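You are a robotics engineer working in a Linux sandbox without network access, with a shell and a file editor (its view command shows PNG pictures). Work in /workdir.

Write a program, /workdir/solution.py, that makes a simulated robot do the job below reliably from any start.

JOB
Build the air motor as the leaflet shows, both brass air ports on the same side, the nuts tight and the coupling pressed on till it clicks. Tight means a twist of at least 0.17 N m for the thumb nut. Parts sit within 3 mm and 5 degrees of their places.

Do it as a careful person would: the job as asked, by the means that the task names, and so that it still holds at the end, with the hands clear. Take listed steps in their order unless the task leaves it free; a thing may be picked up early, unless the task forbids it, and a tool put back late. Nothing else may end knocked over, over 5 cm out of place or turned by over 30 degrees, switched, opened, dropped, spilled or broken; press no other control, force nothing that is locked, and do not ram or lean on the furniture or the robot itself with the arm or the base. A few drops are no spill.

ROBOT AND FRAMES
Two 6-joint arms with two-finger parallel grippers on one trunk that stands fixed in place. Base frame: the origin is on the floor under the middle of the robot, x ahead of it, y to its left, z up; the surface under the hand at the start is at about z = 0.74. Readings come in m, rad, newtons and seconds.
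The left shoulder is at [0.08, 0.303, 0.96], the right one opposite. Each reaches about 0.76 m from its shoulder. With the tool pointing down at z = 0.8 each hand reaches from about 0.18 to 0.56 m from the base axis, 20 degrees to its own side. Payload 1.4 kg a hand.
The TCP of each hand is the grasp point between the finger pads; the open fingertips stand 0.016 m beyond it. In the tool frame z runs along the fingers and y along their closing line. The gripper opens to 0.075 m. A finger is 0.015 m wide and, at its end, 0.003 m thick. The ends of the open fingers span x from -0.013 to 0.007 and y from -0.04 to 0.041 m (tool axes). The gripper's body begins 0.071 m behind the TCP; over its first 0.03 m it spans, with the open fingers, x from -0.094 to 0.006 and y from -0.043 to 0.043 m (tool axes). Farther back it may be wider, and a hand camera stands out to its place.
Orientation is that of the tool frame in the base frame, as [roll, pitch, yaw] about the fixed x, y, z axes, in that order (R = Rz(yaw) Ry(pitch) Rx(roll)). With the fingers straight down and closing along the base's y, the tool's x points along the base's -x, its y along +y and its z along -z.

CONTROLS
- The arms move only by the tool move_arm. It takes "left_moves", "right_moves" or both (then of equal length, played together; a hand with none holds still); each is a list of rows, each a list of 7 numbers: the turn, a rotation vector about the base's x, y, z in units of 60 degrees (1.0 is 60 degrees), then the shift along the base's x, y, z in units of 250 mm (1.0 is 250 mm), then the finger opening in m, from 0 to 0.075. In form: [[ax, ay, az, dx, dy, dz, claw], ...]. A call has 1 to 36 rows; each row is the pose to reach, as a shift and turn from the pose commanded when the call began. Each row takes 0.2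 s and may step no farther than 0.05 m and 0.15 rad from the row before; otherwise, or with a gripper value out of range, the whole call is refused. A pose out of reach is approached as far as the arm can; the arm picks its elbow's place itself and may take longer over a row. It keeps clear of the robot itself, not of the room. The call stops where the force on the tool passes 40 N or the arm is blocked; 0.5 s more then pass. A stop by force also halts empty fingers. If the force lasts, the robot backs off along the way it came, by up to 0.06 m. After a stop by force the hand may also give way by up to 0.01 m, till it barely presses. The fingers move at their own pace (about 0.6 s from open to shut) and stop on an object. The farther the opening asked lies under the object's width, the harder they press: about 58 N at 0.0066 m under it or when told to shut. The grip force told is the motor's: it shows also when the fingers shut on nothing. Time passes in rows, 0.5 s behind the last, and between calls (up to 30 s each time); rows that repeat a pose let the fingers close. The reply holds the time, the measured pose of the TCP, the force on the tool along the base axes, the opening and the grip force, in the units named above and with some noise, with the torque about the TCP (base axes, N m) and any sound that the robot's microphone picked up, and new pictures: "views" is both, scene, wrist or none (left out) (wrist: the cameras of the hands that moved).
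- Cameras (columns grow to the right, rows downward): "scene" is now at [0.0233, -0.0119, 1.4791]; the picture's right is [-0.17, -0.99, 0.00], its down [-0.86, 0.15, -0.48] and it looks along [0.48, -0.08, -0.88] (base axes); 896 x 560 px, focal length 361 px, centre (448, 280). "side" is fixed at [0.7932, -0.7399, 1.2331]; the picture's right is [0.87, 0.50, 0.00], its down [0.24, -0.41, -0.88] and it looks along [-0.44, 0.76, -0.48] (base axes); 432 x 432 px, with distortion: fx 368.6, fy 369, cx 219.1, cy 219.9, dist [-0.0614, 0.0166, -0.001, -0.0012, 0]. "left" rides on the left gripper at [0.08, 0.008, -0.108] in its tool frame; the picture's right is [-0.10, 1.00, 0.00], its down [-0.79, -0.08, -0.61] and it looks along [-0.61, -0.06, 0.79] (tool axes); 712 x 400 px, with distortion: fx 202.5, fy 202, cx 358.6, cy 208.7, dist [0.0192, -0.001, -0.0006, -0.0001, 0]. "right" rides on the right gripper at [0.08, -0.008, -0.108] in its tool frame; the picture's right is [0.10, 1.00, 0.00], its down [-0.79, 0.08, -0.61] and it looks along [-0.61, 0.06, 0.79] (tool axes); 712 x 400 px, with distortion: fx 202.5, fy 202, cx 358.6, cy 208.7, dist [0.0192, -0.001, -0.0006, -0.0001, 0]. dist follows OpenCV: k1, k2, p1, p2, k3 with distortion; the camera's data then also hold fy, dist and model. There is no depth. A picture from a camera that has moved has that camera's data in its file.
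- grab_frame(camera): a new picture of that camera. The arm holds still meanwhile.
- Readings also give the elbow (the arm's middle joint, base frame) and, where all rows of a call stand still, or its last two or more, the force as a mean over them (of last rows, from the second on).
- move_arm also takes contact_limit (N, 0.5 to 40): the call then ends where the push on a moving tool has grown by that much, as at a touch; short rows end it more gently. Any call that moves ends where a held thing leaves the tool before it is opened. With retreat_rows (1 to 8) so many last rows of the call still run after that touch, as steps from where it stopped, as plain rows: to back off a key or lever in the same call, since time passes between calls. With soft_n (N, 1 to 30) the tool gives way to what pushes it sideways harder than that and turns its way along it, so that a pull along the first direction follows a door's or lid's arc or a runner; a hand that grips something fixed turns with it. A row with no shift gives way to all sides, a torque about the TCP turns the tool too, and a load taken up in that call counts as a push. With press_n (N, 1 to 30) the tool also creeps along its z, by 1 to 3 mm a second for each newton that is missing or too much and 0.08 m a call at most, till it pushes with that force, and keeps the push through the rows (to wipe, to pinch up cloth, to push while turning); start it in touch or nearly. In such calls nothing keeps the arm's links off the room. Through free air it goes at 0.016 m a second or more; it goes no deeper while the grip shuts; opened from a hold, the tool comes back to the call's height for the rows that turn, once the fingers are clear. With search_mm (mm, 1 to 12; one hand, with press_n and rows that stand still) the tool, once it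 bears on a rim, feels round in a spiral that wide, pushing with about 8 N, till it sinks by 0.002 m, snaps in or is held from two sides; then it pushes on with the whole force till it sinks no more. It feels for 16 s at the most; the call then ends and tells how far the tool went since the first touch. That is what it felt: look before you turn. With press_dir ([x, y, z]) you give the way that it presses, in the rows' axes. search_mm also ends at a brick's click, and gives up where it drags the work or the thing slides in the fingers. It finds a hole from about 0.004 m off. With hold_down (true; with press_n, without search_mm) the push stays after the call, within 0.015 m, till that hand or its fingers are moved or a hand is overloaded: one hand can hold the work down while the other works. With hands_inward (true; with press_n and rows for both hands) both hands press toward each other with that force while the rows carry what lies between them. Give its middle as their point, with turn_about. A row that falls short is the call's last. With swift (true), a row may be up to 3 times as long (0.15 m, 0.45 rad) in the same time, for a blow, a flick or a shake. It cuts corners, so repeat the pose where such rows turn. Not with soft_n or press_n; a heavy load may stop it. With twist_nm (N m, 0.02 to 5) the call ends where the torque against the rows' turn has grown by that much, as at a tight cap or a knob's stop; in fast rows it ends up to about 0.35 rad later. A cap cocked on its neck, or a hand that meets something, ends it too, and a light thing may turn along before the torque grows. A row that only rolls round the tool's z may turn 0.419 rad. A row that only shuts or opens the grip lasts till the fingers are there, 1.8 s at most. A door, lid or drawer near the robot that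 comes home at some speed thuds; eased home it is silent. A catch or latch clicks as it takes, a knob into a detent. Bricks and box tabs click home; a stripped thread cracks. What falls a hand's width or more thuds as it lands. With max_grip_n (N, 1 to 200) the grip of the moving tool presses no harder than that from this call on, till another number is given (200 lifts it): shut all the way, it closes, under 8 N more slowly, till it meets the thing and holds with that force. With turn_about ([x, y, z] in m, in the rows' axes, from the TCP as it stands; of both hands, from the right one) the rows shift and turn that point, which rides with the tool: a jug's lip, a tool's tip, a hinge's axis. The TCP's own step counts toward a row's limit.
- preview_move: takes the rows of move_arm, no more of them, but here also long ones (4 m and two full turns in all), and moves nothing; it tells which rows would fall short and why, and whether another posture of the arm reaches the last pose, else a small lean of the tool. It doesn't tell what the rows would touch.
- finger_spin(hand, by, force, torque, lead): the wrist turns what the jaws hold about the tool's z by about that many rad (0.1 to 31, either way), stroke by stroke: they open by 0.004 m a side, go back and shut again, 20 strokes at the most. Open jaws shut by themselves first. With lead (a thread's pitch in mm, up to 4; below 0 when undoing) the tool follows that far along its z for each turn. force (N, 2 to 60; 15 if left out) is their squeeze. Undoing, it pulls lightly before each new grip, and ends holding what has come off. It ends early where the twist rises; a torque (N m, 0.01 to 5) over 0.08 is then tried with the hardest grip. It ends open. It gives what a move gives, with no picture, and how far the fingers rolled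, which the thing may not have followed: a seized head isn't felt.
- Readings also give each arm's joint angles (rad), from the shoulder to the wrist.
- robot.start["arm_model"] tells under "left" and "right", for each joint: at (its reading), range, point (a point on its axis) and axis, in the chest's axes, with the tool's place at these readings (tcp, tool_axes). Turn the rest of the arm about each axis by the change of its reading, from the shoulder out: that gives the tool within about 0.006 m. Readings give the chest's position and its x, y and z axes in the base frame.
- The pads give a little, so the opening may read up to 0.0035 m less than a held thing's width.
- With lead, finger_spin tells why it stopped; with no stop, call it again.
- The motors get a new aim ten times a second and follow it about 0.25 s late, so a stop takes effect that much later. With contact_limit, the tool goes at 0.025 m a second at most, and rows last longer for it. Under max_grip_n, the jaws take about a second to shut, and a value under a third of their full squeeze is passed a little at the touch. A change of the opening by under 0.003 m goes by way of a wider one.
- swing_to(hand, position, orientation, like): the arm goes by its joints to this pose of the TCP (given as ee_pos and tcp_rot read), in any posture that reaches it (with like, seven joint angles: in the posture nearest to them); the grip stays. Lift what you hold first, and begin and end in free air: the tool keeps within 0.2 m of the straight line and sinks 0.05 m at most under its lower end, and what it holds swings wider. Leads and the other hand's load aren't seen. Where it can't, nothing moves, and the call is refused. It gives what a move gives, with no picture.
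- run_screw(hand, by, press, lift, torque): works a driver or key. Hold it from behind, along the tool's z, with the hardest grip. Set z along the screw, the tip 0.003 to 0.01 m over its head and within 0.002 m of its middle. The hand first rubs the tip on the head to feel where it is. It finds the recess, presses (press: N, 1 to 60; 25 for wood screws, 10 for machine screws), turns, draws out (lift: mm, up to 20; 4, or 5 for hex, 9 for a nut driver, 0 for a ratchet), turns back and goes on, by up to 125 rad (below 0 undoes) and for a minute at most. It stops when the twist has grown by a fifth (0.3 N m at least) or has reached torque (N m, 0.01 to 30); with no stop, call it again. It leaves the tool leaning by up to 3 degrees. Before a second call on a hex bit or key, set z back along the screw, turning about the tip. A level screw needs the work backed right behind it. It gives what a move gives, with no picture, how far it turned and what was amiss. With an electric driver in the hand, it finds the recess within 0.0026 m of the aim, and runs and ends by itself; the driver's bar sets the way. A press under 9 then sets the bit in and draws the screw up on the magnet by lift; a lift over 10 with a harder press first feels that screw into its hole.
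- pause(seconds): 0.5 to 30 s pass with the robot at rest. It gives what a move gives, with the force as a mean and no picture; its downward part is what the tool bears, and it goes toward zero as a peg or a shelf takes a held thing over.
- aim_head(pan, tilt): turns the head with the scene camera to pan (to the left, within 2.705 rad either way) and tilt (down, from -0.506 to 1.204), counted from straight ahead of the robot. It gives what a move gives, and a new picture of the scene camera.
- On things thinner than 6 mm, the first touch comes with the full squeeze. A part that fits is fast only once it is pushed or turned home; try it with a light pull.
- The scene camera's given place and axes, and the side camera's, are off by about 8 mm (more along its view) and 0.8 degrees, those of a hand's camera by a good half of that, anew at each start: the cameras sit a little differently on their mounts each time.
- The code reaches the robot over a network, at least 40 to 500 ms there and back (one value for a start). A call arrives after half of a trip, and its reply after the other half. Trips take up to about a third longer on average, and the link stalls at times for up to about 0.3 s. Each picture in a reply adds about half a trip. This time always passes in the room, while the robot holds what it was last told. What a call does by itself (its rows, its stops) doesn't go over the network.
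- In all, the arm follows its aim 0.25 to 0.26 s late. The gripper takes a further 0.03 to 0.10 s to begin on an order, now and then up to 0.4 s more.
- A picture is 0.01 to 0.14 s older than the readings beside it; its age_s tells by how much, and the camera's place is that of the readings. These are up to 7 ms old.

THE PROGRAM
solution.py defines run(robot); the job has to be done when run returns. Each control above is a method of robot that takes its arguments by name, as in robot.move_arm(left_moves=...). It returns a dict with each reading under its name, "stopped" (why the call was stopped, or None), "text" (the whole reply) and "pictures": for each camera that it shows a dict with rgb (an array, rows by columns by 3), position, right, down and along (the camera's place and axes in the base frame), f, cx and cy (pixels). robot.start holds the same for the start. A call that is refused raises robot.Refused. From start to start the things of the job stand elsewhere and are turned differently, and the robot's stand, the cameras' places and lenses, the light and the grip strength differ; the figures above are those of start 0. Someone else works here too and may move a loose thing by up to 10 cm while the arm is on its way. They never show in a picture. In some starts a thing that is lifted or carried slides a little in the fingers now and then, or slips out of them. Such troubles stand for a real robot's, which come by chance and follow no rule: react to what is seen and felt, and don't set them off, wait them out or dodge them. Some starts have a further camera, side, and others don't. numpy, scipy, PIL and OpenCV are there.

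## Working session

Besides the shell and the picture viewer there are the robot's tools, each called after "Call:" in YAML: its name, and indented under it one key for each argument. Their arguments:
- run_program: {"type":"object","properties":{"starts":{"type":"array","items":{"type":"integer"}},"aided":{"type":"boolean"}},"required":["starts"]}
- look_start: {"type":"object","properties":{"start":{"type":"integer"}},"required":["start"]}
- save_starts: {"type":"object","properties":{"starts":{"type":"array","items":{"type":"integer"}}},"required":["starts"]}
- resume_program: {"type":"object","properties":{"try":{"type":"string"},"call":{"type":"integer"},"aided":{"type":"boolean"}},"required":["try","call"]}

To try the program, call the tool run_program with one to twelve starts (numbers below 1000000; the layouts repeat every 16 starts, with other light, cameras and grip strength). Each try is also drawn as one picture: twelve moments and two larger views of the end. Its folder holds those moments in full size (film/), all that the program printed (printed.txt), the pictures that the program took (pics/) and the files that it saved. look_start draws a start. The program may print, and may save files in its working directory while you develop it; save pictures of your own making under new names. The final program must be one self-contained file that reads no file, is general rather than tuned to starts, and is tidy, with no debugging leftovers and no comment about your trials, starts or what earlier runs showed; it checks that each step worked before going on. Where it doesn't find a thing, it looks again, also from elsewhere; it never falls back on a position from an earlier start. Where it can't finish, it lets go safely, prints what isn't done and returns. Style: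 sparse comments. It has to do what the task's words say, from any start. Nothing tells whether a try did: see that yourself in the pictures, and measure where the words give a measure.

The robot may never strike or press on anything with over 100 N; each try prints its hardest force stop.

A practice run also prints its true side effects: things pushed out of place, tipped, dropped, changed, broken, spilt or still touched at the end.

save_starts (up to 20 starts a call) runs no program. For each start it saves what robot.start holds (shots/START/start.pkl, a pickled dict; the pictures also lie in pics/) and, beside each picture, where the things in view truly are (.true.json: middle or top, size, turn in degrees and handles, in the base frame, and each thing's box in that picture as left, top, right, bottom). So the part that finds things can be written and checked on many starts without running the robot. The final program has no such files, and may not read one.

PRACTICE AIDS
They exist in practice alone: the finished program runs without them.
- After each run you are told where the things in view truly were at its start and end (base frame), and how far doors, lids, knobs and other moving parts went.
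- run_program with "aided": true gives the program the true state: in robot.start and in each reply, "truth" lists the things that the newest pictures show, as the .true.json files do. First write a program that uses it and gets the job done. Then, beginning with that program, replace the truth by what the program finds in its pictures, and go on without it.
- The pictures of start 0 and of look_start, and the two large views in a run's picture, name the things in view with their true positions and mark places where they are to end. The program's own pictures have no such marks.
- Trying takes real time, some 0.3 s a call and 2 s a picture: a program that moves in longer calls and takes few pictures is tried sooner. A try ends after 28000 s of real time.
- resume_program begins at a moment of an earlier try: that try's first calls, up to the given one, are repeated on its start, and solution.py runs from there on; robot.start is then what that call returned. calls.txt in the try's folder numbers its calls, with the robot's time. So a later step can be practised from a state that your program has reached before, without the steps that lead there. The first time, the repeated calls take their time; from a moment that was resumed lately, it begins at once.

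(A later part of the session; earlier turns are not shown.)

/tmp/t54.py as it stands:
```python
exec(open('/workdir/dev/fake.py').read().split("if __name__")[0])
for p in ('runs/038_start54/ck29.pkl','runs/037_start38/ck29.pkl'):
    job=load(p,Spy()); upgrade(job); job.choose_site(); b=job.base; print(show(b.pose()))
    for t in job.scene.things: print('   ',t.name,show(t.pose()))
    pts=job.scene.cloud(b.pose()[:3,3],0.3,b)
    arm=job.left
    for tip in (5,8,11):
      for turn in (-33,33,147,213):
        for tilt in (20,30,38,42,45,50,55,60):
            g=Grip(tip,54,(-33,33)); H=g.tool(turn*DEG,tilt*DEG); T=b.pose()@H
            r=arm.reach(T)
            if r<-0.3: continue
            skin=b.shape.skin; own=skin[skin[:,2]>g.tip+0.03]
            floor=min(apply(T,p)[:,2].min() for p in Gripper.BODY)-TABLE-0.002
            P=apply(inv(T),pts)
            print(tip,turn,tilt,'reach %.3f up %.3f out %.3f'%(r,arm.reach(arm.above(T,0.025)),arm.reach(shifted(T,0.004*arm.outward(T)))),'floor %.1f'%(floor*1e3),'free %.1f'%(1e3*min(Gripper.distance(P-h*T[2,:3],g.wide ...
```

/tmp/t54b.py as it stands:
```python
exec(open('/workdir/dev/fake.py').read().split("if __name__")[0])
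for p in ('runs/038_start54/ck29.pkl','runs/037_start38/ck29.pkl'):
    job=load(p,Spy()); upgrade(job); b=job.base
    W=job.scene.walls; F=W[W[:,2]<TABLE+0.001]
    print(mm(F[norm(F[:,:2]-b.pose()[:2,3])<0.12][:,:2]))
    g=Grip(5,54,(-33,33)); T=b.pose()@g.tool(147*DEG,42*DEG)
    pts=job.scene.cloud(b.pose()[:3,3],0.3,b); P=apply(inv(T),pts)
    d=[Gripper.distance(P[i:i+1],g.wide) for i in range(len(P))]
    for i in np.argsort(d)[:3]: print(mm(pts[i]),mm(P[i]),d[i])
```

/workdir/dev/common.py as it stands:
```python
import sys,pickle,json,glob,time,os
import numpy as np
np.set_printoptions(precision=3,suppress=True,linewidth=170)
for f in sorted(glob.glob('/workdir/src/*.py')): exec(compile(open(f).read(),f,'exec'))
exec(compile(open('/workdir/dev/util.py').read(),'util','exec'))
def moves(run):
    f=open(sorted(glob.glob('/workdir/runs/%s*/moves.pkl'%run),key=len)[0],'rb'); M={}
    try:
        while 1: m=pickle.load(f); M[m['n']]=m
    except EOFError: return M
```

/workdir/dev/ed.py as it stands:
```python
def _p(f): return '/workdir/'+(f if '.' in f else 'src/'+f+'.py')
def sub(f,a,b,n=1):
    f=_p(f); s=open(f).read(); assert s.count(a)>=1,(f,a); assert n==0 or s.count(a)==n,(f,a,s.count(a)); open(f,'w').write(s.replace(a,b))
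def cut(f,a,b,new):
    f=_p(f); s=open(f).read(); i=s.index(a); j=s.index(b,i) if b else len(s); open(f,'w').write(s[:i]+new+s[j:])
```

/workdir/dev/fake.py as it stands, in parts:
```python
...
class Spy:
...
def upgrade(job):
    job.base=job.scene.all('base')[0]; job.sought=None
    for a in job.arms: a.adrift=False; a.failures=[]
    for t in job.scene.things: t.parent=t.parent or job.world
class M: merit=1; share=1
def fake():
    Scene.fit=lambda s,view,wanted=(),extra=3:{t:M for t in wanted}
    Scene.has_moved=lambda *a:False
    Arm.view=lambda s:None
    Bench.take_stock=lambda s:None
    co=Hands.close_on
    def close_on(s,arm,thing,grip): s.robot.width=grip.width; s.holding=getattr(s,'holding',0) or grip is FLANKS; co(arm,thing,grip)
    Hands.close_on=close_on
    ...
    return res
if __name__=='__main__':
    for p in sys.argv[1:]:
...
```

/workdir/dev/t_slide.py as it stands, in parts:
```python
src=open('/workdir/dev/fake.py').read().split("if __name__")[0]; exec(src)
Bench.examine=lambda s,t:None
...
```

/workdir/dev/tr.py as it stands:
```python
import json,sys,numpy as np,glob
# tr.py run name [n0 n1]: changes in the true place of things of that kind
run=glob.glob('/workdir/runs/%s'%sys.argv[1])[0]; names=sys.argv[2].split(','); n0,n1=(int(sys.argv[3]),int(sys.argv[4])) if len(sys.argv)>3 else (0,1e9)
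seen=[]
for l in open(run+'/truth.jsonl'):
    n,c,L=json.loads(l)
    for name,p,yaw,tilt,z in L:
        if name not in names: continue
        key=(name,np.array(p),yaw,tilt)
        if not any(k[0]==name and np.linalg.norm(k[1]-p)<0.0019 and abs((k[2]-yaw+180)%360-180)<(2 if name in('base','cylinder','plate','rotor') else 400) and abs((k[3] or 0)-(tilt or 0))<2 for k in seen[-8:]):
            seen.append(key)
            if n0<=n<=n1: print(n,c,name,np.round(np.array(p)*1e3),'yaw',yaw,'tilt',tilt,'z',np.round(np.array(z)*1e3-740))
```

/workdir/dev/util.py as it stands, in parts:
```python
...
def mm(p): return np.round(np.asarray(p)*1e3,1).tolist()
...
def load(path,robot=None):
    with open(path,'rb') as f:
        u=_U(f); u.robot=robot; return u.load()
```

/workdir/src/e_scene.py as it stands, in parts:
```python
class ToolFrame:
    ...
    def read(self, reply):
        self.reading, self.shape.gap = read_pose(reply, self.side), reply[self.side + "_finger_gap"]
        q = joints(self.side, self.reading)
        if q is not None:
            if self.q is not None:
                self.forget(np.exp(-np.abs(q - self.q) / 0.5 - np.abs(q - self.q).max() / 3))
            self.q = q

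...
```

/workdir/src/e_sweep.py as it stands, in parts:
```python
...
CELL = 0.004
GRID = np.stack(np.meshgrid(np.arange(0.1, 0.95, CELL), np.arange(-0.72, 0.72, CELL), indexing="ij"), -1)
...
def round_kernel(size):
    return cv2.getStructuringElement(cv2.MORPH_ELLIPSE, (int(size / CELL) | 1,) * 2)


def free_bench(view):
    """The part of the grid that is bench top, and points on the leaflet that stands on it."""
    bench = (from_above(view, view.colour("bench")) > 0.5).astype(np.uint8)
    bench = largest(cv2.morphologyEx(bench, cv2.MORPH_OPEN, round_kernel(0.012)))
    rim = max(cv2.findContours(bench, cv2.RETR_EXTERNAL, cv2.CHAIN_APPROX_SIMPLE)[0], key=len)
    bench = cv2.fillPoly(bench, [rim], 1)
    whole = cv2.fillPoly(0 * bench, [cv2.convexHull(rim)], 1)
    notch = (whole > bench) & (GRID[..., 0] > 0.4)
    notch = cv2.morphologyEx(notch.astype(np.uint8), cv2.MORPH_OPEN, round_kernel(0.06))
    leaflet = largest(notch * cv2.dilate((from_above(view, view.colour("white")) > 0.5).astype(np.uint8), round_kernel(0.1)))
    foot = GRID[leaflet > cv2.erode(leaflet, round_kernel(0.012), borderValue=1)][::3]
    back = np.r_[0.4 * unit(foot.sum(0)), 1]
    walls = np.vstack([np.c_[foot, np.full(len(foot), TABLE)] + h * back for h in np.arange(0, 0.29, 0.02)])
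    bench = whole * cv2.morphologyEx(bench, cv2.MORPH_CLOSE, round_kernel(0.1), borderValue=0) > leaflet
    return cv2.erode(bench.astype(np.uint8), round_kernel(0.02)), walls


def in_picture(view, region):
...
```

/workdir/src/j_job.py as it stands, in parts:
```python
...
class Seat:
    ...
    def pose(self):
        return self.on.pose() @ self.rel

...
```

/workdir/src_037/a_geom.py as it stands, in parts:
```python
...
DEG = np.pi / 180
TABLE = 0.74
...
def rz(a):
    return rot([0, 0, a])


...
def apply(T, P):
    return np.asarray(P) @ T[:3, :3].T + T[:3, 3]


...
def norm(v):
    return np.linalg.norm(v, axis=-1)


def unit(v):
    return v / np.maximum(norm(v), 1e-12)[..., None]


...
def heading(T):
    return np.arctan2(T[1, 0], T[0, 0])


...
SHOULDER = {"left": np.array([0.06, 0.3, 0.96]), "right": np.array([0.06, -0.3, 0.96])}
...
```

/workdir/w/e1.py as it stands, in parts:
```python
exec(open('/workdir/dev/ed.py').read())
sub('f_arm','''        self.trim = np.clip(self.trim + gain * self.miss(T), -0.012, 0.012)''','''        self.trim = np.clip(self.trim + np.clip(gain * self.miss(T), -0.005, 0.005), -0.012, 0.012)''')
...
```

View /workdir/w/a.png

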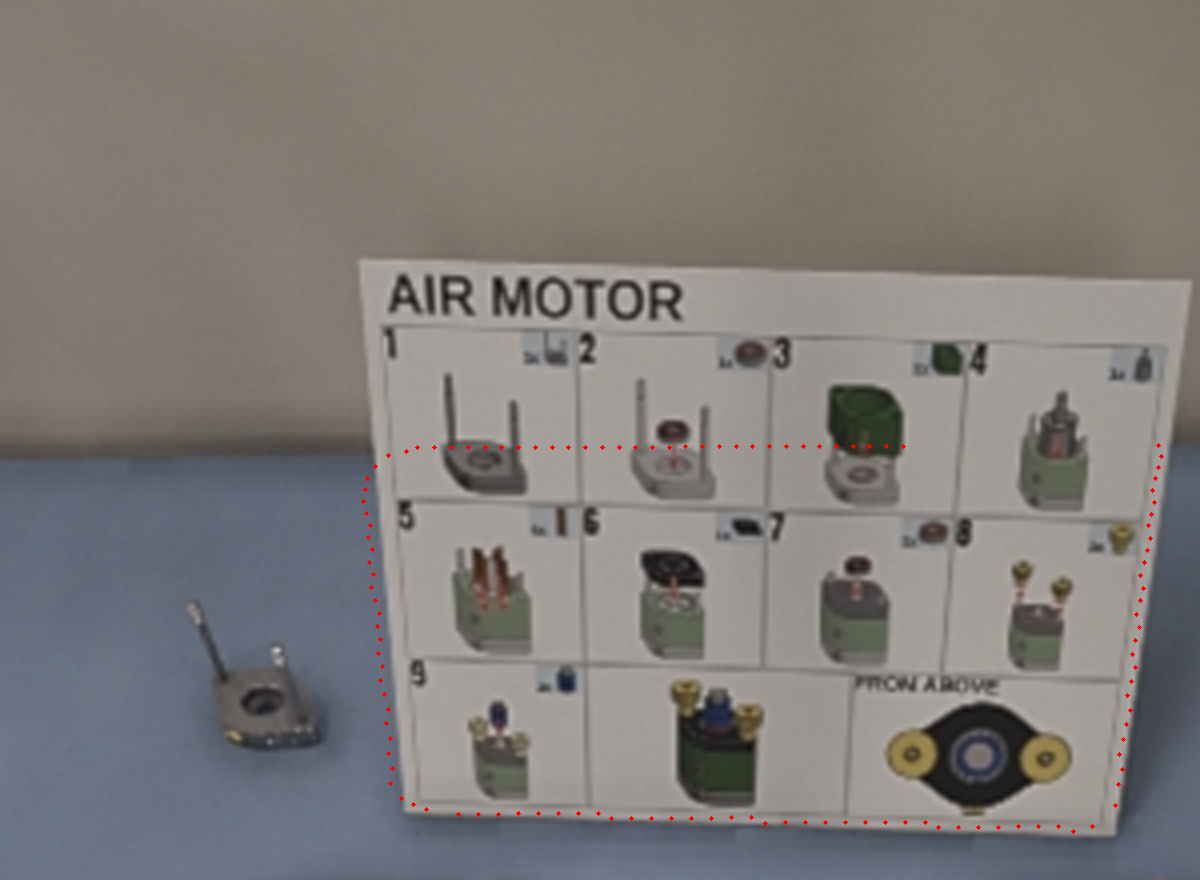

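```bash
cd /workdir; python3 - <<'E'
import json,glob
for s in (0,6):
    d=json.load(open('shots/%d/pics/000_scene.true.json'%s))
    for t in (d if isinstance(d,list) else d['things']): print(s,{k:v for k,v in t.items() if k!='box'})
E
```

```text
0 {'name': 'motor base', 'centre': [0.398, -0.231, 0.781], 'size': [0.08, 0.057, 0.082], 'yaw': 7.0, 'tilt': 0, 'foot_top_z': [0.74, 0.822]}
0 {'name': 'motor cylinder', 'centre': [0.491, -0.011, 0.76], 'size': [0.08, 0.057, 0.04], 'yaw': -147.0, 'tilt': 0, 'foot_top_z': [0.74, 0.78]}
0 {'name': 'slotted rotor', 'centre': [0.643, 0.226, 0.779], 'size': [0.036, 0.036, 0.077], 'yaw': -76.0, 'tilt': 0, 'foot_top_z': [0.74, 0.817]}
0 {'name': 'end plate', 'centre': [0.235, -0.333, 0.747], 'size': [0.08, 0.054, 0.014], 'yaw': 13.0, 'tilt': 0, 'foot_top_z': [0.74, 0.754]}
0 {'name': 'ball bearing', 'centre': [0.525, 0.145, 0.77], 'size': [0.026, 0.026, 0.008], 'yaw': -90.0, 'tilt': 0, 'foot_top_z': [0.766, 0.774]}
0 {'name': 'ball bearing', 'centre': [0.525, 0.095, 0.77], 'size': [0.026, 0.026, 0.008], 'yaw': -90.0, 'tilt': 0, 'foot_top_z': [0.766, 0.774]}
0 {'name': 'fibre vane', 'centre': [0.52, -0.2, 0.765], 'size': [0.011, 0.003, 0.039], 'yaw': 0.0, 'tilt': 0, 'foot_top_z': [0.746, 0.785]}
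0 {'name': 'fibre vane', 'centre': [0.52, -0.24, 0.765], 'size': [0.011, 0.003, 0.039], 'yaw': 0.0, 'tilt': 0, 'foot_top_z': [0.746, 0.785]}
0 {'name': 'fibre vane', 'centre': [0.52, -0.28, 0.765], 'size': [0.011, 0.003, 0.039], 'yaw': 0.0, 'tilt': 0, 'foot_top_z': [0.746, 0.785]}
0 {'name': 'fibre vane', 'centre': [0.52, -0.32, 0.765], 'size': [0.011, 0.003, 0.039], 'yaw': 0.0, 'tilt': 0, 'foot_top_z': [0.746, 0.785]}
0 {'name': 'thumb nut', 'centre': [0.624, -0.144, 0.753], 'size': [0.024, 0.024, 0.026], 'yaw': -10.0, 'tilt': 0, 'foot_top_z': [0.74, 0.766]}
0 {'name': 'thumb nut', 'centre': [0.628, -0.325, 0.753], 'size': [0.024, 0.024, 0.026], 'yaw': -129.0, 'tilt': 0, 'foot_top_z': [0.74, 0.766]}
0 {'name': 'drive coupling', 'centre': [0.392, -0.086, 0.756], 'size': [0.022, 0.022, 0.032], 'yaw': 109.0, 'tilt': 0, 'foot_top_z': [0.74, 0.772]}
6 {'name': 'motor base', 'centre': [0.691, 0.292, 0.781], 'size': [0.08, 0.057, 0.082], 'yaw': -123.0, 'tilt': 0, 'foot_top_z': [0.74, 0.822]}
6 {'name': 'motor cylinder', 'centre': [0.451, 0.045, 0.76], 'size': [0.08, 0.057, 0.04], 'yaw': -160.0, 'tilt': 0, 'foot_top_z': [0.74, 0.78]}
6 {'name': 'slotted rotor', 'centre': [0.433, 0.223, 0.779], 'size': [0.036, 0.036, 0.077], 'yaw': 90.0, 'tilt': 0, 'foot_top_z': [0.74, 0.817]}
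6 {'name': 'end plate', 'centre': [0.267, -0.016, 0.747], 'size': [0.08, 0.054, 0.014], 'yaw': 77.0, 'tilt': 0, 'foot_top_z': [0.74, 0.754]}
6 {'name': 'ball bearing', 'centre': [0.525, 0.234, 0.76], 'size': [0.026, 0.026, 0.008], 'yaw': -92.0, 'tilt': 0, 'foot_top_z': [0.756, 0.764]}
6 {'name': 'ball bearing', 'centre': [0.525, 0.145, 0.77], 'size': [0.026, 0.026, 0.008], 'yaw': -90.0, 'tilt': 0, 'foot_top_z': [0.766, 0.774]}
6 {'name': 'fibre vane', 'centre': [0.52, -0.15, 0.765], 'size': [0.011, 0.003, 0.039], 'yaw': 0.0, 'tilt': 0, 'foot_top_z': [0.746, 0.785]}
6 {'name': 'fibre vane', 'centre': [0.52, -0.19, 0.765], 'size': [0.011, 0.003, 0.039], 'yaw': 0.0, 'tilt': 0, 'foot_top_z': [0.746, 0.785]}
6 {'name': 'fibre vane', 'centre': [0.52, -0.23, 0.765], 'size': [0.011, 0.003, 0.039], 'yaw': 0.0, 'tilt': 0, 'foot_top_z': [0.746, 0.785]}
6 {'name': 'fibre vane', 'centre': [0.52, -0.27, 0.765], 'size': [0.011, 0.003, 0.039], 'yaw': 0.0, 'tilt': 0, 'foot_top_z': [0.746, 0.785]}
6 {'name': 'thumb nut', 'centre': [0.334, -0.184, 0.753], 'size': [0.024, 0.024, 0.026], 'yaw': 69.0, 'tilt': 0, 'foot_top_z': [0.74, 0.766]}
6 {'name': 'thumb nut', 'centre': [0.587, -0.335, 0.753], 'size': [0.024, 0.024, 0.026], 'yaw': -92.0, 'tilt': 0, 'foot_top_z': [0.74, 0.766]}
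6 {'name': 'drive coupling', 'centre': [0.338, 0.042, 0.756], 'size': [0.022, 0.022, 0.032], 'yaw': -179.0, 'tilt': 0, 'foot_top_z': [0.74, 0.772]}
```

```bash
cd /workdir; cat > /tmp/t54d.py <<'E'
exec(open('/workdir/dev/fake.py').read().split("if __name__")[0])
ims=[]
for p in open('dev/cks.txt').read().split()+['runs/038_start54/ck29.pkl']:
    job=load(p,Spy()); W=job.scene.walls; F=W[W[:,2]<TABLE+0.001]
    im=np.dstack([job.top*90]*3).astype(np.uint8)
    def px(P): return np.round((P[...,:2]-GRID[0,0])/CELL).astype(int)
    for a,b in px(F): im[a,b]=(0,0,255)
    for t in job.scene.things:
        for a,b in px(apply(t.pose(),t.shape.skin)): im[a,b]=(0,255,0)
    im=im[::-1,::-1].copy(); cv2.putText(im,p.split('/')[1][9:],(4,14),0,0.5,(255,255,255)); ims.append(im)
cv2.imwrite('w/a.png',np.vstack([np.hstack(ims[i:i+4]) for i in range(0,16,4)]))
E
python3 /tmp/t54d.py
```

```text
(no output)
```

View /workdir/w/a.png

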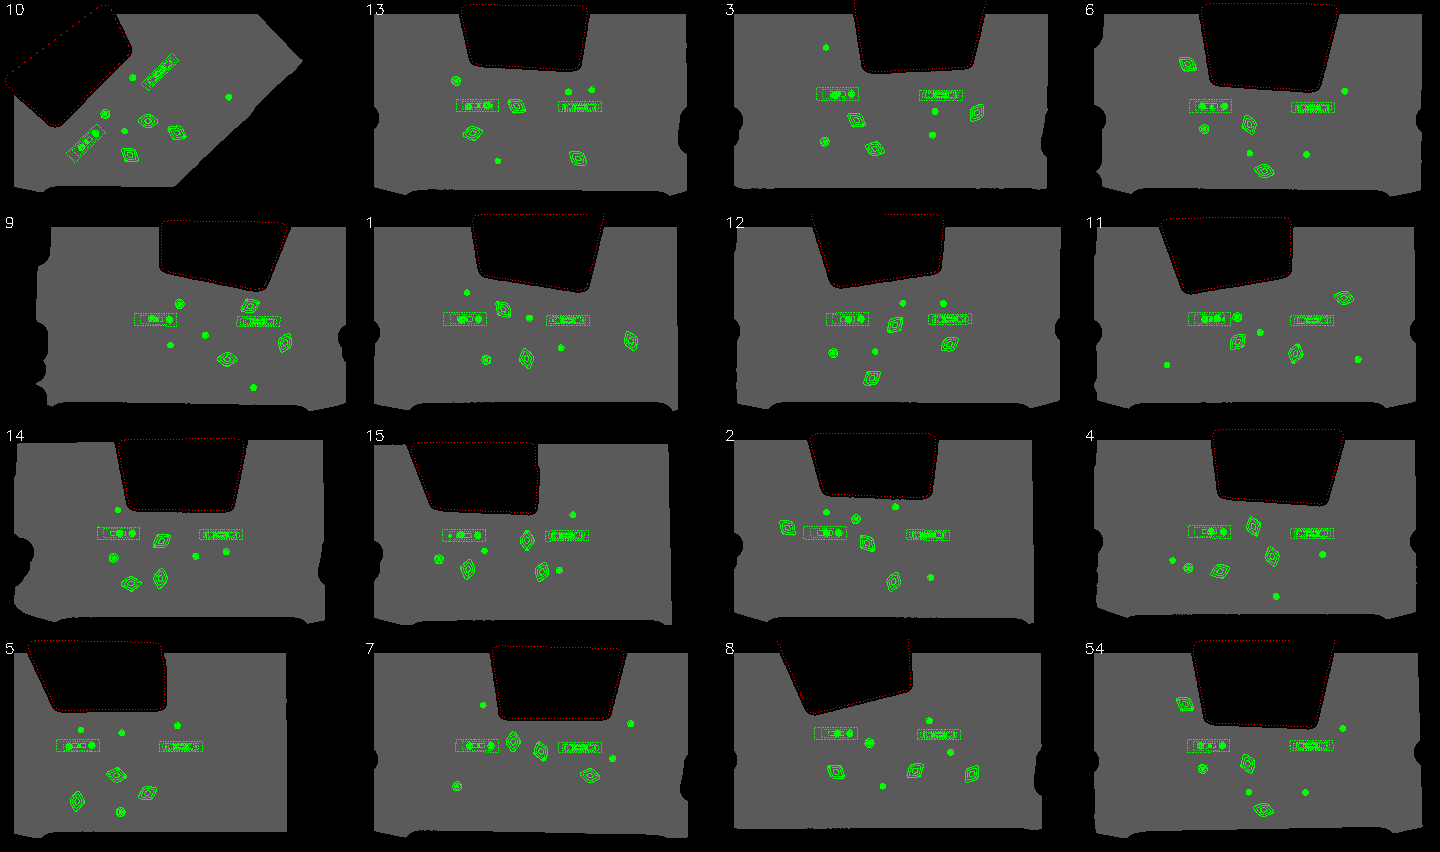

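```bash
cd /workdir; cat > /tmp/e2.py <<'E'
exec(open('/workdir/dev/ed.py').read())
sub('e_sweep','''    foot = GRID[leaflet > cv2.erode(leaflet, round_kernel(0.012), borderValue=1)][::3]
    back = np.r_[0.4 * unit(foot.sum(0)), 1]
    walls = np.vstack([np.c_[foot, np.full(len(foot), TABLE)] + h * back for h in np.arange(0, 0.29, 0.02)])
    bench = whole * cv2.morphologyEx(bench, cv2.MORPH_CLOSE, round_kernel(0.1), borderValue=0) > leaflet
    return cv2.erode(bench.astype(np.uint8), round_kernel(0.02)), walls
''','''    bench = whole * cv2.morphologyEx(bench, cv2.MORPH_CLOSE, round_kernel(0.1), borderValue=0) > leaflet
    hidden = GRID[leaflet > cv2.erode(leaflet, round_kernel(0.012), borderValue=1)][::3]
    return cv2.erode(bench.astype(np.uint8), round_kernel(0.02)), leaning_box(hidden)
''')
sub('e_sweep','''def free_bench(view):''','''def leaning_box(rim):
    """Points on a box that leans back from the front edge of an outline and is no wider than that edge."""
    if not len(rim):
        return np.zeros((0, 3))
    turns = [rz(np.arctan2(*rim.sum(0)[::-1]) + a) for a in np.linspace(-0.6, 0.6, 61)]
    R = max(turns, key=lambda R: np.sum(rim @ R[:2, 0] < (rim @ R[:2, 0]).min() + 0.008))
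    depth, side = (rim @ R[:2, :2]).T
    front = side[depth < depth.min() + 0.025]
    foot = np.c_[depth, np.clip(side, front.min(), front.max()), np.full(len(rim), TABLE)]
    return np.vstack([foot + [0.4 * h, 0, h] for h in np.arange(0, 0.29, 0.02)]) @ R.T


def free_bench(view):''')
E
python3 /tmp/e2.py
cat >> dev/fake.py <<'E'
E
python3 - <<'E'
s=open('/workdir/dev/fake.py').read()
s=s.replace("    for t in job.scene.things: t.parent=t.parent or job.world\n","    for t in job.scene.things: t.parent=t.parent or job.world\n    W=job.scene.walls; job.scene.walls=leaning_box(W[W[:,2]<TABLE+0.001,:2])\n")
open('/workdir/dev/fake.py','w').write(s)
E
sed -i 's/job=load(p,Spy()); W=/job=load(p,Spy()); upgrade(job); W=/' /tmp/t54d.py; python3 /tmp/t54d.py; python3 dev/fake.py runs/038_start54/ck29.pkl; nproc
```

```text
038_start54 FAILED placing the base: Trouble('no hand can take the base') 0s cpu, 0s, 0 calls [360.0, -40.0]  relays 1
2Traceback (most recent call last):
  File "/tmp/t54d.py", line 7, in <module>
    for a,b in px(F): im[a,b]=(0,0,255)
                      ~~^^^^^
IndexError: index 213 is out of bounds for axis 0 with size 213
```

View /workdir/w/a.png

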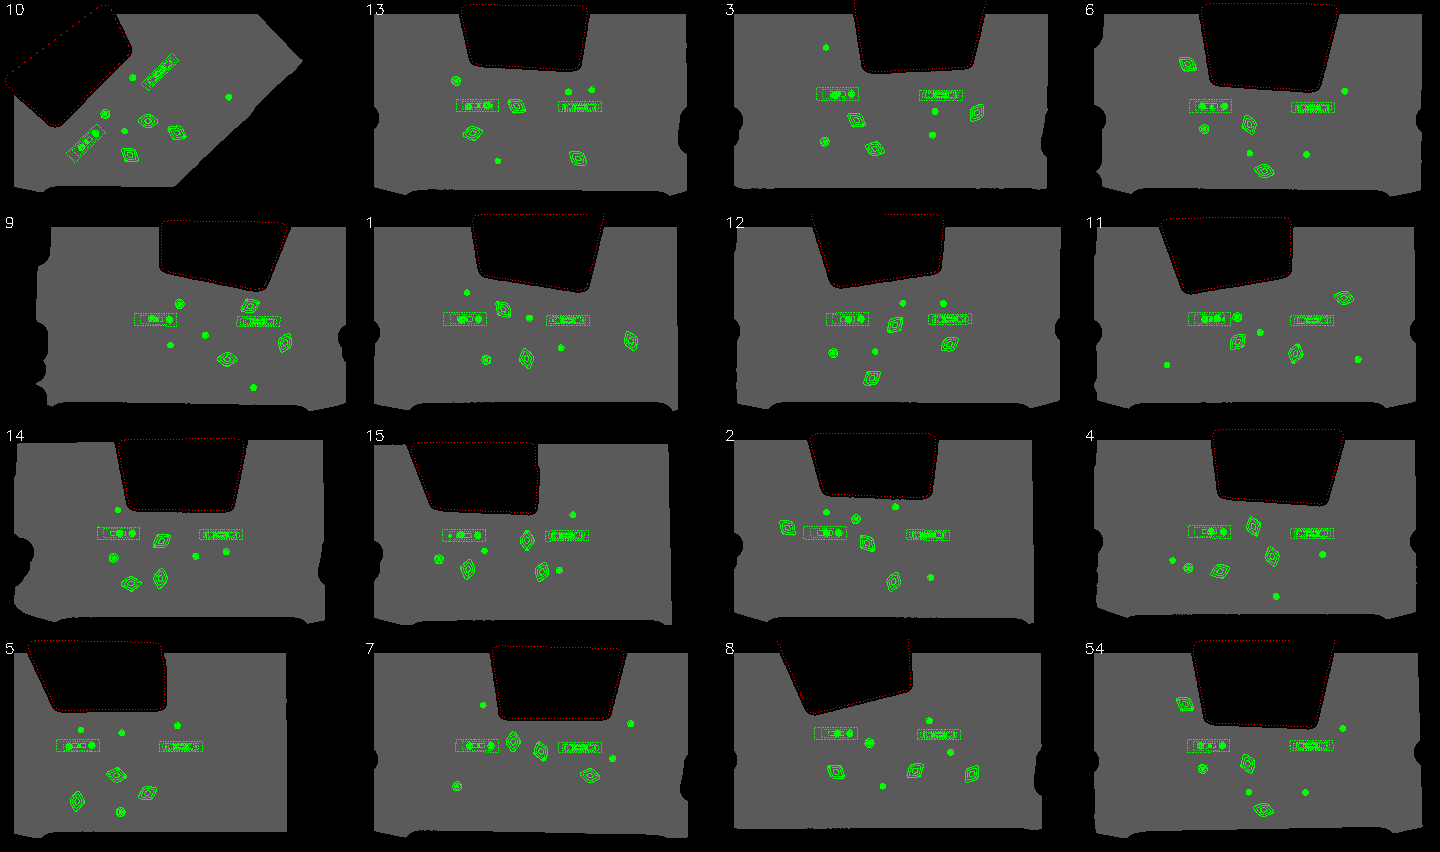

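```bash
cd /workdir; for s in 49 50 51 52 55 56 57 58 59 63; do echo "== $s"; grep "TROUBLE\|DROP" runs/038_start$s/dev.log | grep -v "dropped'" | cut -c1-150; done; cat dev/drop.py
```

```text
== 49
 107  235.3 DROP cylinder [367.8, 56.1, 837.4] yaw -166.1 lean 0.1
 118  263.0 TROUBLE Trouble('the cylinder is not where it was') 
 211  433.8 DROP rotor [353.8, 141.9, 822.9] yaw 23.5 lean 0.4
 264  536.5 DROP nut [407.2, -83.8, 851.4] yaw -0.0 lean 0.9
 362  707.1 DROP coupling [454.5, 87.6, 835.1] yaw -0.4 lean 1.5
 463  882.1 DROP plate [397.8, -231.4, 830.0] yaw 21.4 lean 3.0
== 50
  63  150.0 TROUBLE Trouble('the base slipped out of the fingers') 
 145  300.1 DROP cylinder [470.1, 306.9, 860.5] yaw -132.0 lean 1.3
 153  321.8 TROUBLE Trouble('no hand can take the cylinder') 
 153  321.8 TROUBLE Trouble('a pose is out of reach') 
 153  321.8 TROUBLE Trouble('a pose is out of reach') 
 174  354.6 DROP rotor [431.1, 83.7, 865.2] yaw 15.2 lean 1.8
 210  420.8 TROUBLE Trouble('the rotor is not where it was') 
 258  501.2 DROP nut [345.3, -125.7, 867.4] yaw 0.1 lean 0.6
 330  620.7 DROP coupling [452.3, 123.0, 828.7] yaw -0.4 lean 1.7
 404  740.7 DROP plate [359.1, 147.1, 843.8] yaw -0.1 lean 1.0
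 417  766.2 TROUBLE Trouble('the plate is not where it was') 
== 51
 112  227.1 DROP cylinder [352.0, 84.0, 826.5] yaw 71.8 lean 0.6
 206  383.5 DROP rotor [376.6, 192.3, 840.3] yaw 33.2 lean 0.4
 273  489.5 DROP nut [401.5, -124.0, 823.3] yaw 0.0 lean 0.7
 345  603.9 DROP coupling [352.2, 147.8, 856.6] yaw -59.8 lean 0.1
 398  687.9 DROP plate [442.8, -215.2, 856.9] yaw 145.9 lean 0.3
 415  718.1 TROUBLE Trouble('the plate slipped out of the fingers') 
== 52
 105  200.0 DROP cylinder [359.8, 118.2, 824.6] yaw -72.2 lean 0.2
 207  366.4 DROP rotor [373.2, 210.9, 849.2] yaw 48.0 lean 0.4
 313  529.9 DROP nut [264.3, -61.4, 852.7] yaw -0.0 lean 0.2
 359  604.1 DROP coupling [377.2, 178.0, 842.6] yaw 0.0 lean 1.3
 405  674.9 DROP plate [427.0, -51.5, 855.8] yaw 15.7 lean 0.5
== 55
 123  247.4 DROP cylinder [505.1, 87.3, 862.9] yaw -1.6 lean 2.0
 216  424.1 DROP rotor [360.3, 229.6, 855.9] yaw -17.0 lean 0.5
 234  459.9 TROUBLE Trouble('the rotor slipped out of the fingers') 
 278  550.3 TROUBLE Trouble('the rotor is not where it was') 
 289  574.6 TROUBLE Trouble('the rotor is not where it was') 
 304  602.6 DROP nut [408.3, -149.9, 831.9] yaw 0.2 lean 0.9
 433  808.6 DROP coupling [566.5, 154.5, 850.1] yaw -0.1 lean 0.9
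 479  894.7 DROP plate [384.1, -126.3, 844.2] yaw 77.5 lean 0.8
== 56
  90  199.5 TROUBLE Trouble('the bearing does not go in') 
 123  274.1 TROUBLE Trouble('the bearing does not go in') 
 191  395.4 DROP cylinder [424.1, -63.8, 847.1] yaw -51.0 lean 0.5
 283  568.1 DROP rotor [448.6, 77.0, 821.8] yaw 35.6 lean 2.4
 388  744.6 DROP nut [413.6, -113.8, 841.8] yaw 0.2 lean 0.8
 433  820.0 DROP coupling [362.6, 62.0, 822.2] yaw 0.3 lean 0.9
 508  945.9 DROP plate [383.2, -193.3, 861.4] yaw 144.6 lean 1.0
== 57
 116  224.1 DROP cylinder [367.4, -158.1, 836.4] yaw -90.6 lean 0.2
 222  403.6 DROP rotor [472.7, 10.9, 823.4] yaw 12.5 lean 5.2
 342  603.3 DROP nut [439.2, -81.4, 838.3] yaw 0.2 lean 1.2
 387  677.4 DROP coupling [365.9, 61.3, 858.7] yaw -0.1 lean 1.2
 459  790.4 DROP plate [393.3, -229.4, 861.2] yaw 158.8 lean 0.3
 471  815.0 TROUBLE Trouble('the plate is not where it was') 
 485  841.6 TROUBLE Trouble('the plate is not where it was') 
 499  869.8 TROUBLE Trouble('the plate is not where it was') 
== 58
 102  218.1 DROP cylinder [335.8, 172.3, 841.5] yaw -126.2 lean 0.8
 200  399.1 DROP rotor [398.1, 116.9, 850.6] yaw 4.9 lean 0.3
 260  519.2 DROP nut [459.4, -105.2, 833.3] yaw 0.2 lean 1.7
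 309  607.8 DROP coupling [407.1, 172.5, 836.1] yaw -0.3 lean 0.6
 357  691.6 DROP plate [437.5, 98.6, 812.1] yaw 87.6 lean 0.6
 377  732.4 TROUBLE Trouble('the plate slipped out of the fingers') 
== 59
  96  231.3 TROUBLE Trouble('the bearing does not go in') 
 153  350.2 TROUBLE Trouble('the bearing does not go in') 
 213  481.7 TROUBLE Trouble('the bearing does not go in') 
 277  597.5 DROP cylinder [435.6, 81.9, 844.7] yaw -44.8 lean 0.2
 375  787.9 DROP rotor [476.5, 66.5, 846.7] yaw 38.0 lean 2.1
 410  858.4 TROUBLE Trouble('the rotor is not where it was') 
 471  968.5 DROP nut [458.5, 2.9, 820.2] yaw -0.1 lean 1.1
 519 1055.8 DROP coupling [343.0, 278.5, 820.9] yaw -0.1 lean 0.1
 620 1236.0 DROP plate [537.9, -264.0, 822.3] yaw 77.7 lean 2.4
== 63
 123  286.9 DROP cylinder [364.7, 150.4, 867.2] yaw 170.8 lean 0.5
 134  314.8 TROUBLE Trouble('the cylinder is not where it was') 
 227  500.4 DROP rotor [408.5, 303.7, 830.0] yaw 14.5 lean 0.4
 279  603.2 DROP nut [370.8, -60.9, 836.4] yaw 0.1 lean 1.2
 328  704.6 DROP coupling [434.7, 181.5, 856.0] yaw -0.3 lean 1.2
 426  891.1 DROP plate [358.3, -167.5, 844.4] yaw -120.0 lean 0.7
import traceback
DROPPED={'base','bearing','vane'}
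_fetch=Hands.fetch
def _dropfetch(job,thing,*a,**k):
    plan=_fetch(job,thing,*a,**k)
    if thing.name not in DROPPED:
        DROPPED.add(thing.name); arm=plan.arm; rng=np.random.default_rng(START*7+len(DROPPED))
        arm.follow(arm.raised(arm.pose(),rng.uniform(0.82,0.87)))
        here=arm.pose(); way=(job.site[:3,3]-here[:3,3])*[1,1,0]; d=unit(way)
        T=shifted(here,d*max(0,norm(way)-0.12)*rng.uniform(0.3,1))
        if arm.reach(T)>0.02 and arm.reach(shifted(T,0.03*d))>0.02: arm.follow([T])
        note('DROP',thing.name,show(thing.pose()))
        arm.let_go(); job.sought=thing
        try: arm.follow([shifted(arm.pose(),0.03*d)],arm.grip.wide,step=0.008)
        except Trouble: pass
        raise Trouble('dropped')
    return plan
Hands.fetch=_dropfetch
def run(robot):
    global START
    START=int(abs(robot.start['left_ee_pos'][0])*1e5)
    job=begin(robot,RESUME)
    def loose(kind):
        th=job.loose(kind); plan=job.fetch(th,lambda:spun([shifted(job.site,[0,0,0.08])],[0]),0.02,(-15,45)); job.put_away(plan.arm)
    def slide():
        site=job.site; job.site=shifted(site,[0.01,0.015,0])@pose(rz(25*DEG)); job.slide_motor(); job.site=site; note('SLID',show(job.base.pose()),err(job.base)); job.slide_motor(); note('SLID',show(job.base.pose()),err(job.base))
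    try:
        job.done=0; job.prepare(); job.todo=list(job.steps()); checkpoint(job,'survey')
        todo=job.todo[:3]+[('slide',slide)]+job.todo[3:4]+[(k,loose,k) for k in ('nut','coupling','plate')]
    except Exception as e:
        note('FAILED',traceback.format_exc()); print('FAILED survey',repr(e)); return
    for name,*step in todo:
        try:
            note('STEP',name); job.attempt(*step); job.done+=1; checkpoint(job,'after '+name); print('ok',name)
        except Exception as e:
            note('FAILED',traceback.format_exc()); print('FAILED',name,repr(e))
            if 'cyl' in name: todo[3:5]=[('none',lambda:0),('rotor',loose,'rotor')]
    try: job.clear_hands()
    except Trouble: pass
```

```bash
cd /workdir; python3 /tmp/t54b.py; python3 /tmp/t54.py | head -24 | tail -8; python3 /tmp/t54.py | sed -n 17,22p
```

```text
[[620.0, 200.0], [624.0, 208.0], [636.0, 216.0], [648.0, 215.4], [659.7, 214.8], [671.7, 214.2], [683.5, 213.6], [695.4, 213.0], [707.2, 212.4], [719.0, 211.8], [730.9, 211.1], [742.7, 210.5], [754.7, 209.9], [766.4, 209.3]]
[671.9, 214.2, 800.0] [4.4, -68.5, -58.5] 0.0033444522522593978
[660.0, 214.8, 800.0] [12.3, -63.0, -65.6] 0.003776957846177216
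[668.0, 214.4, 820.0] [-6.4, -66.7, -75.7] 0.0057074760655721896
[[624.0, 200.0], [636.0, 208.0], [647.7, 207.3], [659.7, 206.5], [671.6, 205.8], [683.3, 205.0], [695.0, 204.3], [707.0, 203.6], [718.7, 202.8], [730.6, 202.1], [742.3, 201.3], [754.3, 200.6]]
[660.0, 206.5, 800.0] [13.2, -68.0, -67.0] 0.0047222547848026555
[671.7, 205.8, 800.0] [5.5, -73.4, -60.1] 0.0070873290592238045
[667.9, 206.0, 820.0] [-5.5, -71.6, -77.1] 0.007146811716063035
5 147 38 reach 0.341 up 0.466 out 0.269 floor 40.4 free 2.2 own 3.1 strain inf [-3. 75. 40. 29. 14. 24.]
5 147 42 reach 0.541 up 0.557 out 0.492 floor 30.7 free 2.2 own 4.9 strain inf [-4. 70. 52. 19. 16. 23.]
5 147 45 reach 0.655 up 0.649 out 0.613 floor 23.4 free -0.5 own 6.6 strain inf [-4. 68. 58. 12. 18. 22.]
5 147 50 reach 0.807 up 0.808 out 0.772 floor 11.0 free -5.3 own 9.8 strain inf [-5. 66. 67.  1. 20. 21.]
5 147 55 reach 0.926 up 0.934 out 0.895 floor -2.8 free -9.9 own 13.5 strain inf [ -5.  64.  74. -10.  22.  20.]
5 147 60 reach 0.943 up 1.007 out 0.930 floor -17.6 free -12.2 own 17.8 strain inf [ -6.  64.  79. -20.  24.  18.]
8 147 38 reach 0.339 up 0.464 out 0.267 floor 43.4 free 2.2 own 5.4 strain inf [-3. 75. 40. 30. 14. 24.]
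8 147 42 reach 0.541 up 0.555 out 0.492 floor 33.7 free 2.2 own 7.1 strain inf [-4. 70. 52. 19. 16. 23.]
5 147 38 reach 0.341 up 0.466 out 0.269 floor 40.4 free 2.2 own 3.1 strain inf [-3. 75. 40. 29. 14. 24.]
5 147 42 reach 0.541 up 0.557 out 0.492 floor 30.7 free 2.2 own 4.9 strain inf [-4. 70. 52. 19. 16. 23.]
5 147 45 reach 0.655 up 0.649 out 0.613 floor 23.4 free -0.5 own 6.6 strain inf [-4. 68. 58. 12. 18. 22.]
5 147 50 reach 0.807 up 0.808 out 0.772 floor 11.0 free -5.3 own 9.8 strain inf [-5. 66. 67.  1. 20. 21.]
5 147 55 reach 0.926 up 0.934 out 0.895 floor -2.8 free -9.9 own 13.5 strain inf [ -5.  64.  74. -10.  22.  20.]
5 147 60 reach 0.943 up 1.007 out 0.930 floor -17.6 free -12.2 own 17.8 strain inf [ -6.  64.  79. -20.  24.  18.]
```

```bash
cd /workdir; cat > /tmp/st.py <<'E'
exec(open('/workdir/dev/fake.py').read().split("if __name__")[0])
A=[]
for p in open('dev/cks.txt').read().split():
    job=load(p,Spy()); upgrade(job); W=job.scene.walls; F=W[W[:,2]<TABLE+0.001]
    out=[]
    for t in job.scene.things:
        if t.name in('vane','bearing') or 'rack' in t.name: continue
        P=apply(t.pose(),t.shape.skin)[:,:2]; c=t.pose()[:2,3]
        gaps={u.name:norm(apply(u.pose(),u.shape.skin)[::4,None,:2]-P[None,::4]).min() for u in job.scene.things if u is not t and u.name not in('vane','bearing')}
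        k=min(gaps,key=gaps.get)
        A.append((t.name,*c,min(norm(c-s[:2]) for s in SHOULDER.values()),norm(c),gaps[k],k,norm(F[:,None,:2]-P[None]).min(),p.split('/')[1][9:]))
    print(p.split('/')[1],[ (t.name,mm(t.pose()[:2,3]),round(heading(t.pose())/DEG)) for t in job.scene.things if 'rack' in t.name], 'leaf front x %.3f y %.2f..%.2f'%(F[:,0].min(),F[:,1].min(),F[:,1].max()))
for i,n in ((1,'x'),(2,'y'),(3,'shoulder'),(4,'origin'),(5,'gap'),(7,'leaflet')):
    B=sorted(A,key=lambda a:a[i]); f=lambda a:'%s%s %.0f%s'%(a[0][:3],a[8],a[i]*1e3,' '+a[6] if i==5 else '')
    print(n,[f(a) for a in B[:9]],'...',[f(a) for a in B[-6:]])
E
python3 /tmp/st.py
```

```text
030_start10 [('bearing rack', [378.0, 374.7], 45), ('vane rack', [661.8, 77.9], 44)] leaf front x 0.448 y 0.20..0.69
030_start13 [('bearing rack', [527.9, 247.8], 0), ('vane rack', [522.4, -163.4], 0)] leaf front x 0.672 y -0.17..0.27
030_start3 [('bearing rack', [574.7, 247.0], 0), ('vane rack', [569.3, -164.7], 0)] leaf front x 0.664 y -0.28..0.15
030_start6 [('bearing rack', [525.5, 196.7], 0), ('vane rack', [518.5, -215.3], 0)] leaf front x 0.588 y -0.26..0.19
030_start9 [('bearing rack', [523.3, 95.9], 0), ('vane rack', [514.9, -316.0], 0)] leaf front x 0.644 y -0.39..0.07
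031_start1 [('bearing rack', [525.4, 297.9], 0), ('vane rack', [520.3, -113.0], 0)] leaf front x 0.640 y -0.24..0.24
031_start12 [('bearing rack', [525.5, 207.9], 1), ('vane rack', [525.1, -202.4], 1)] leaf front x 0.656 y -0.16..0.30
032_start11 [('bearing rack', [525.6, 199.1], 0), ('vane rack', [521.0, -211.9], 0)] leaf front x 0.632 y -0.12..0.34
032_start14 [('bearing rack', [520.8, 244.4], 0), ('vane rack', [514.5, -166.2], 0)] leaf front x 0.612 y -0.21..0.20
032_start15 [('bearing rack', [511.9, 301.9], -180), ('vane rack', [510.6, -109.0], 1)] leaf front x 0.600 y 0.01..0.43
032_start2 [('bearing rack', [522.2, 298.1], 0), ('vane rack', [513.9, -113.9], 0)] leaf front x 0.664 y -0.13..0.30
032_start4 [('bearing rack', [527.0, 200.0], 0), ('vane rack', [520.9, -211.6], 0)] leaf front x 0.636 y -0.29..0.16
032_start5 [('bearing rack', [523.5, 405.7], 0), ('vane rack', [519.5, -5.2], 0)] leaf front x 0.664 y 0.06..0.50
032_start7 [('bearing rack', [523.3, 249.1], -1), ('vane rack', [515.2, -162.2], 0)] leaf front x 0.632 y -0.28..0.16
032_start8 [('bearing rack', [571.6, 254.3], 0), ('vane rack', [566.3, -157.4], 0)] leaf front x 0.652 y -0.04..0.44
x ['nut9 251', 'rot5 258', 'pla6 265', 'nut4 267', 'cyl12 289', 'cyl5 301', 'cou13 306', 'pla13 317', 'cyl14 319'] ... ['nut2 626', 'cou1 632', 'nut10 639', 'cou7 685', 'bas6 693', 'cou3 760']
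y ['pla9 -423', 'nut11 -394', 'pla1 -366', 'nut7 -365', 'nut6 -342', 'pla11 -338', 'pla3 -310', 'nut9 -296', 'nut7 -293'] ... ['cou4 347', 'cou11 370', 'cou5 394', 'rot15 402', 'cyl5 410', 'cyl2 448']
shoulder ['nut9 191', 'rot5 208', 'cyl5 265', 'cou13 279', 'cyl14 281', 'cyl10 289', 'cou11 290', 'nut6 294', 'pla13 295'] ... ['rot9 606', 'nut5 617', 'cou7 629', 'bas6 633', 'nut2 633', 'cou3 700']
origin ['pla6 266', 'nut4 275', 'cyl12 309', 'pla2 328', 'cou6 339', 'cou13 348', 'pla14 349', 'rot5 350', 'pla13 352'] ... ['cou5 706', 'rot13 709', 'nut7 712', 'cou7 721', 'bas6 750', 'cou3 814']
gap ['rot11 8 bearing rack', 'bas9 16 vane rack', 'rot9 25 bearing rack', 'nut8 25 vane rack', 'cou15 26 bearing rack', 'cou5 26 bearing rack', 'nut13 30 vane rack', 'nut10 31 vane rack', 'nut15 31 plate'] ... ['cou3 149 bearing rack', 'pla1 150 vane rack', 'nut11 156 vane rack', 'pla13 159 vane rack', 'cou11 173 bearing rack', 'nut10 214 base']
leaflet ['nut2 26', 'bas9 42', 'cou14 42', 'cyl7 53', 'cou7 58', 'cou2 64', 'nut10 66', 'bas6 67', 'cou5 67'] ... ['cou13 369', 'nut9 381', 'rot5 392', 'pla8 397', 'nut10 424', 'nut11 433']
```

```bash
cd /workdir; grep -n -A34 "DROP cylinder" runs/038_start50/dev.log | cut -c1-210; python3 dev/tr.py 038_start50 cylinder 140 160
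```

```text
87: 145  300.1 DROP cylinder [470.1, 306.9, 860.5] yaw -132.0 lean 1.3
88- 146  302.2   <move_arm> ['heard: thud']
89- 146  302.2 TROUBLE Trouble('dropped') 
90- 146  302.2 CHECKPOINT 146 trouble
91- 148  308.4   look h 2.8s plat* 0.91/0.80/0 bear* 0.73/0.52/0 bear 0.73/0.69/1 base* 0.86/0.66/3 nut* 0.72/0.72/0 nut* 0.84/0.64/0 coup* 0.87/0.49/0 roto* 0.83/0.45/0 vane 0.82/0.35/0 bear 0.78/0.64/0 vane* 
92- 148  308.4   FOUND cylinder [470.2, 306.8, 860.5] yaw -132.0 lean 1.3 -> [197.4, 399.0, 739.9] yaw 112.9 lean 0.1 0.97
93- 148  308.4   look h 0.7s cyli* 0.56/0.61/0  | dcyl [-0.1, -0.1, -0.0, 0.0, -0.0, -0.2] Ecy[-4.2, -4.6, -0.1] z0-40 t180 y-0
94- 152  317.4   look l 1.0s plat 0.90/0.90/1 bear 0.80/0.47/1 base 0.84/0.43/1 nut 0.89/0.64/0 vane 0.84/0.19/1 MISS cylinder | dcyl [1.0, 0.3, 0.2, 0.1, 0.0, -0.2] Ecy[-4.4, -4.6, -0.1] z0-40 t180 y-0
95- 153  321.8   <move_arm> ["left hand out of reach, approached as far as the arm can: row 5 (row 5: the arm would meet the robot's body; short by 0.004 m and 0.052 rad)"]
96- 153  321.8 RELAY
97- 153  321.8 TROUBLE Trouble('no hand can take the cylinder') 
98- 153  321.8 CHECKPOINT 153 trouble
99- 153  321.8 TROUBLE Trouble('a pose is out of reach') 
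100- 153  321.8 CHECKPOINT 153 trouble
101- 153  321.8 TROUBLE Trouble('a pose is out of reach') 
102- 153  321.8 CHECKPOINT 153 trouble
103- 153  321.8 FAILED Traceback (most recent call last):
104-  File "solution.py", line 2486, in run
105-    note('STEP',name); job.attempt(*step); job.done+=1; checkpoint(job,'after '+name); print('ok',name)
106-                       ~~~~~~~~~~~^^^^^^^
107-  File "solution.py", line 2337, in attempt
108-    self.clear_hands(GRIPS if number % 2 else ["vane"])
109-    ~~~~~~~~~~~~~~~~^^^^^^^^^^^^^^^^^^^^^^^^^^^^^^^^^^^
110-  File "solution.py", line 1871, in clear_hands
111-    arm.relax()
112-    ~~~~~~~~~^^
113-  File "solution.py", line 1205, in relax
114-    self.follow([self.pose()], hold=1)
115-    ~~~~~~~~~~~^^^^^^^^^^^^^^^^^^^^^^^
116-  File "solution.py", line 1176, in follow
117-    goal = np.clip(self.aim(T, push), Q_MIN - [0, 0, 0.06, 0, 0, 0], Q_MAX)
118-                   ~~~~~~~~^^^^^^^^^
119-  File "solution.py", line 1167, in aim
120-    raise Trouble("a pose is out of reach")
121-<run_path>.Trouble: a pose is out of reach
142 295.4 cylinder [540. 449. 779.] yaw -132.0 tilt 1 z [18. 59.]
144 298.1 cylinder [526. 444. 881.] yaw -132.0 tilt 1 z [120. 162.]
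145 300.1 cylinder [470. 312. 880.] yaw -132.0 tilt 1 z [119. 161.]
146 302.2 cylinder [200. 403. 760.] yaw -67.0 tilt 180 z [ 0. 40.]
```

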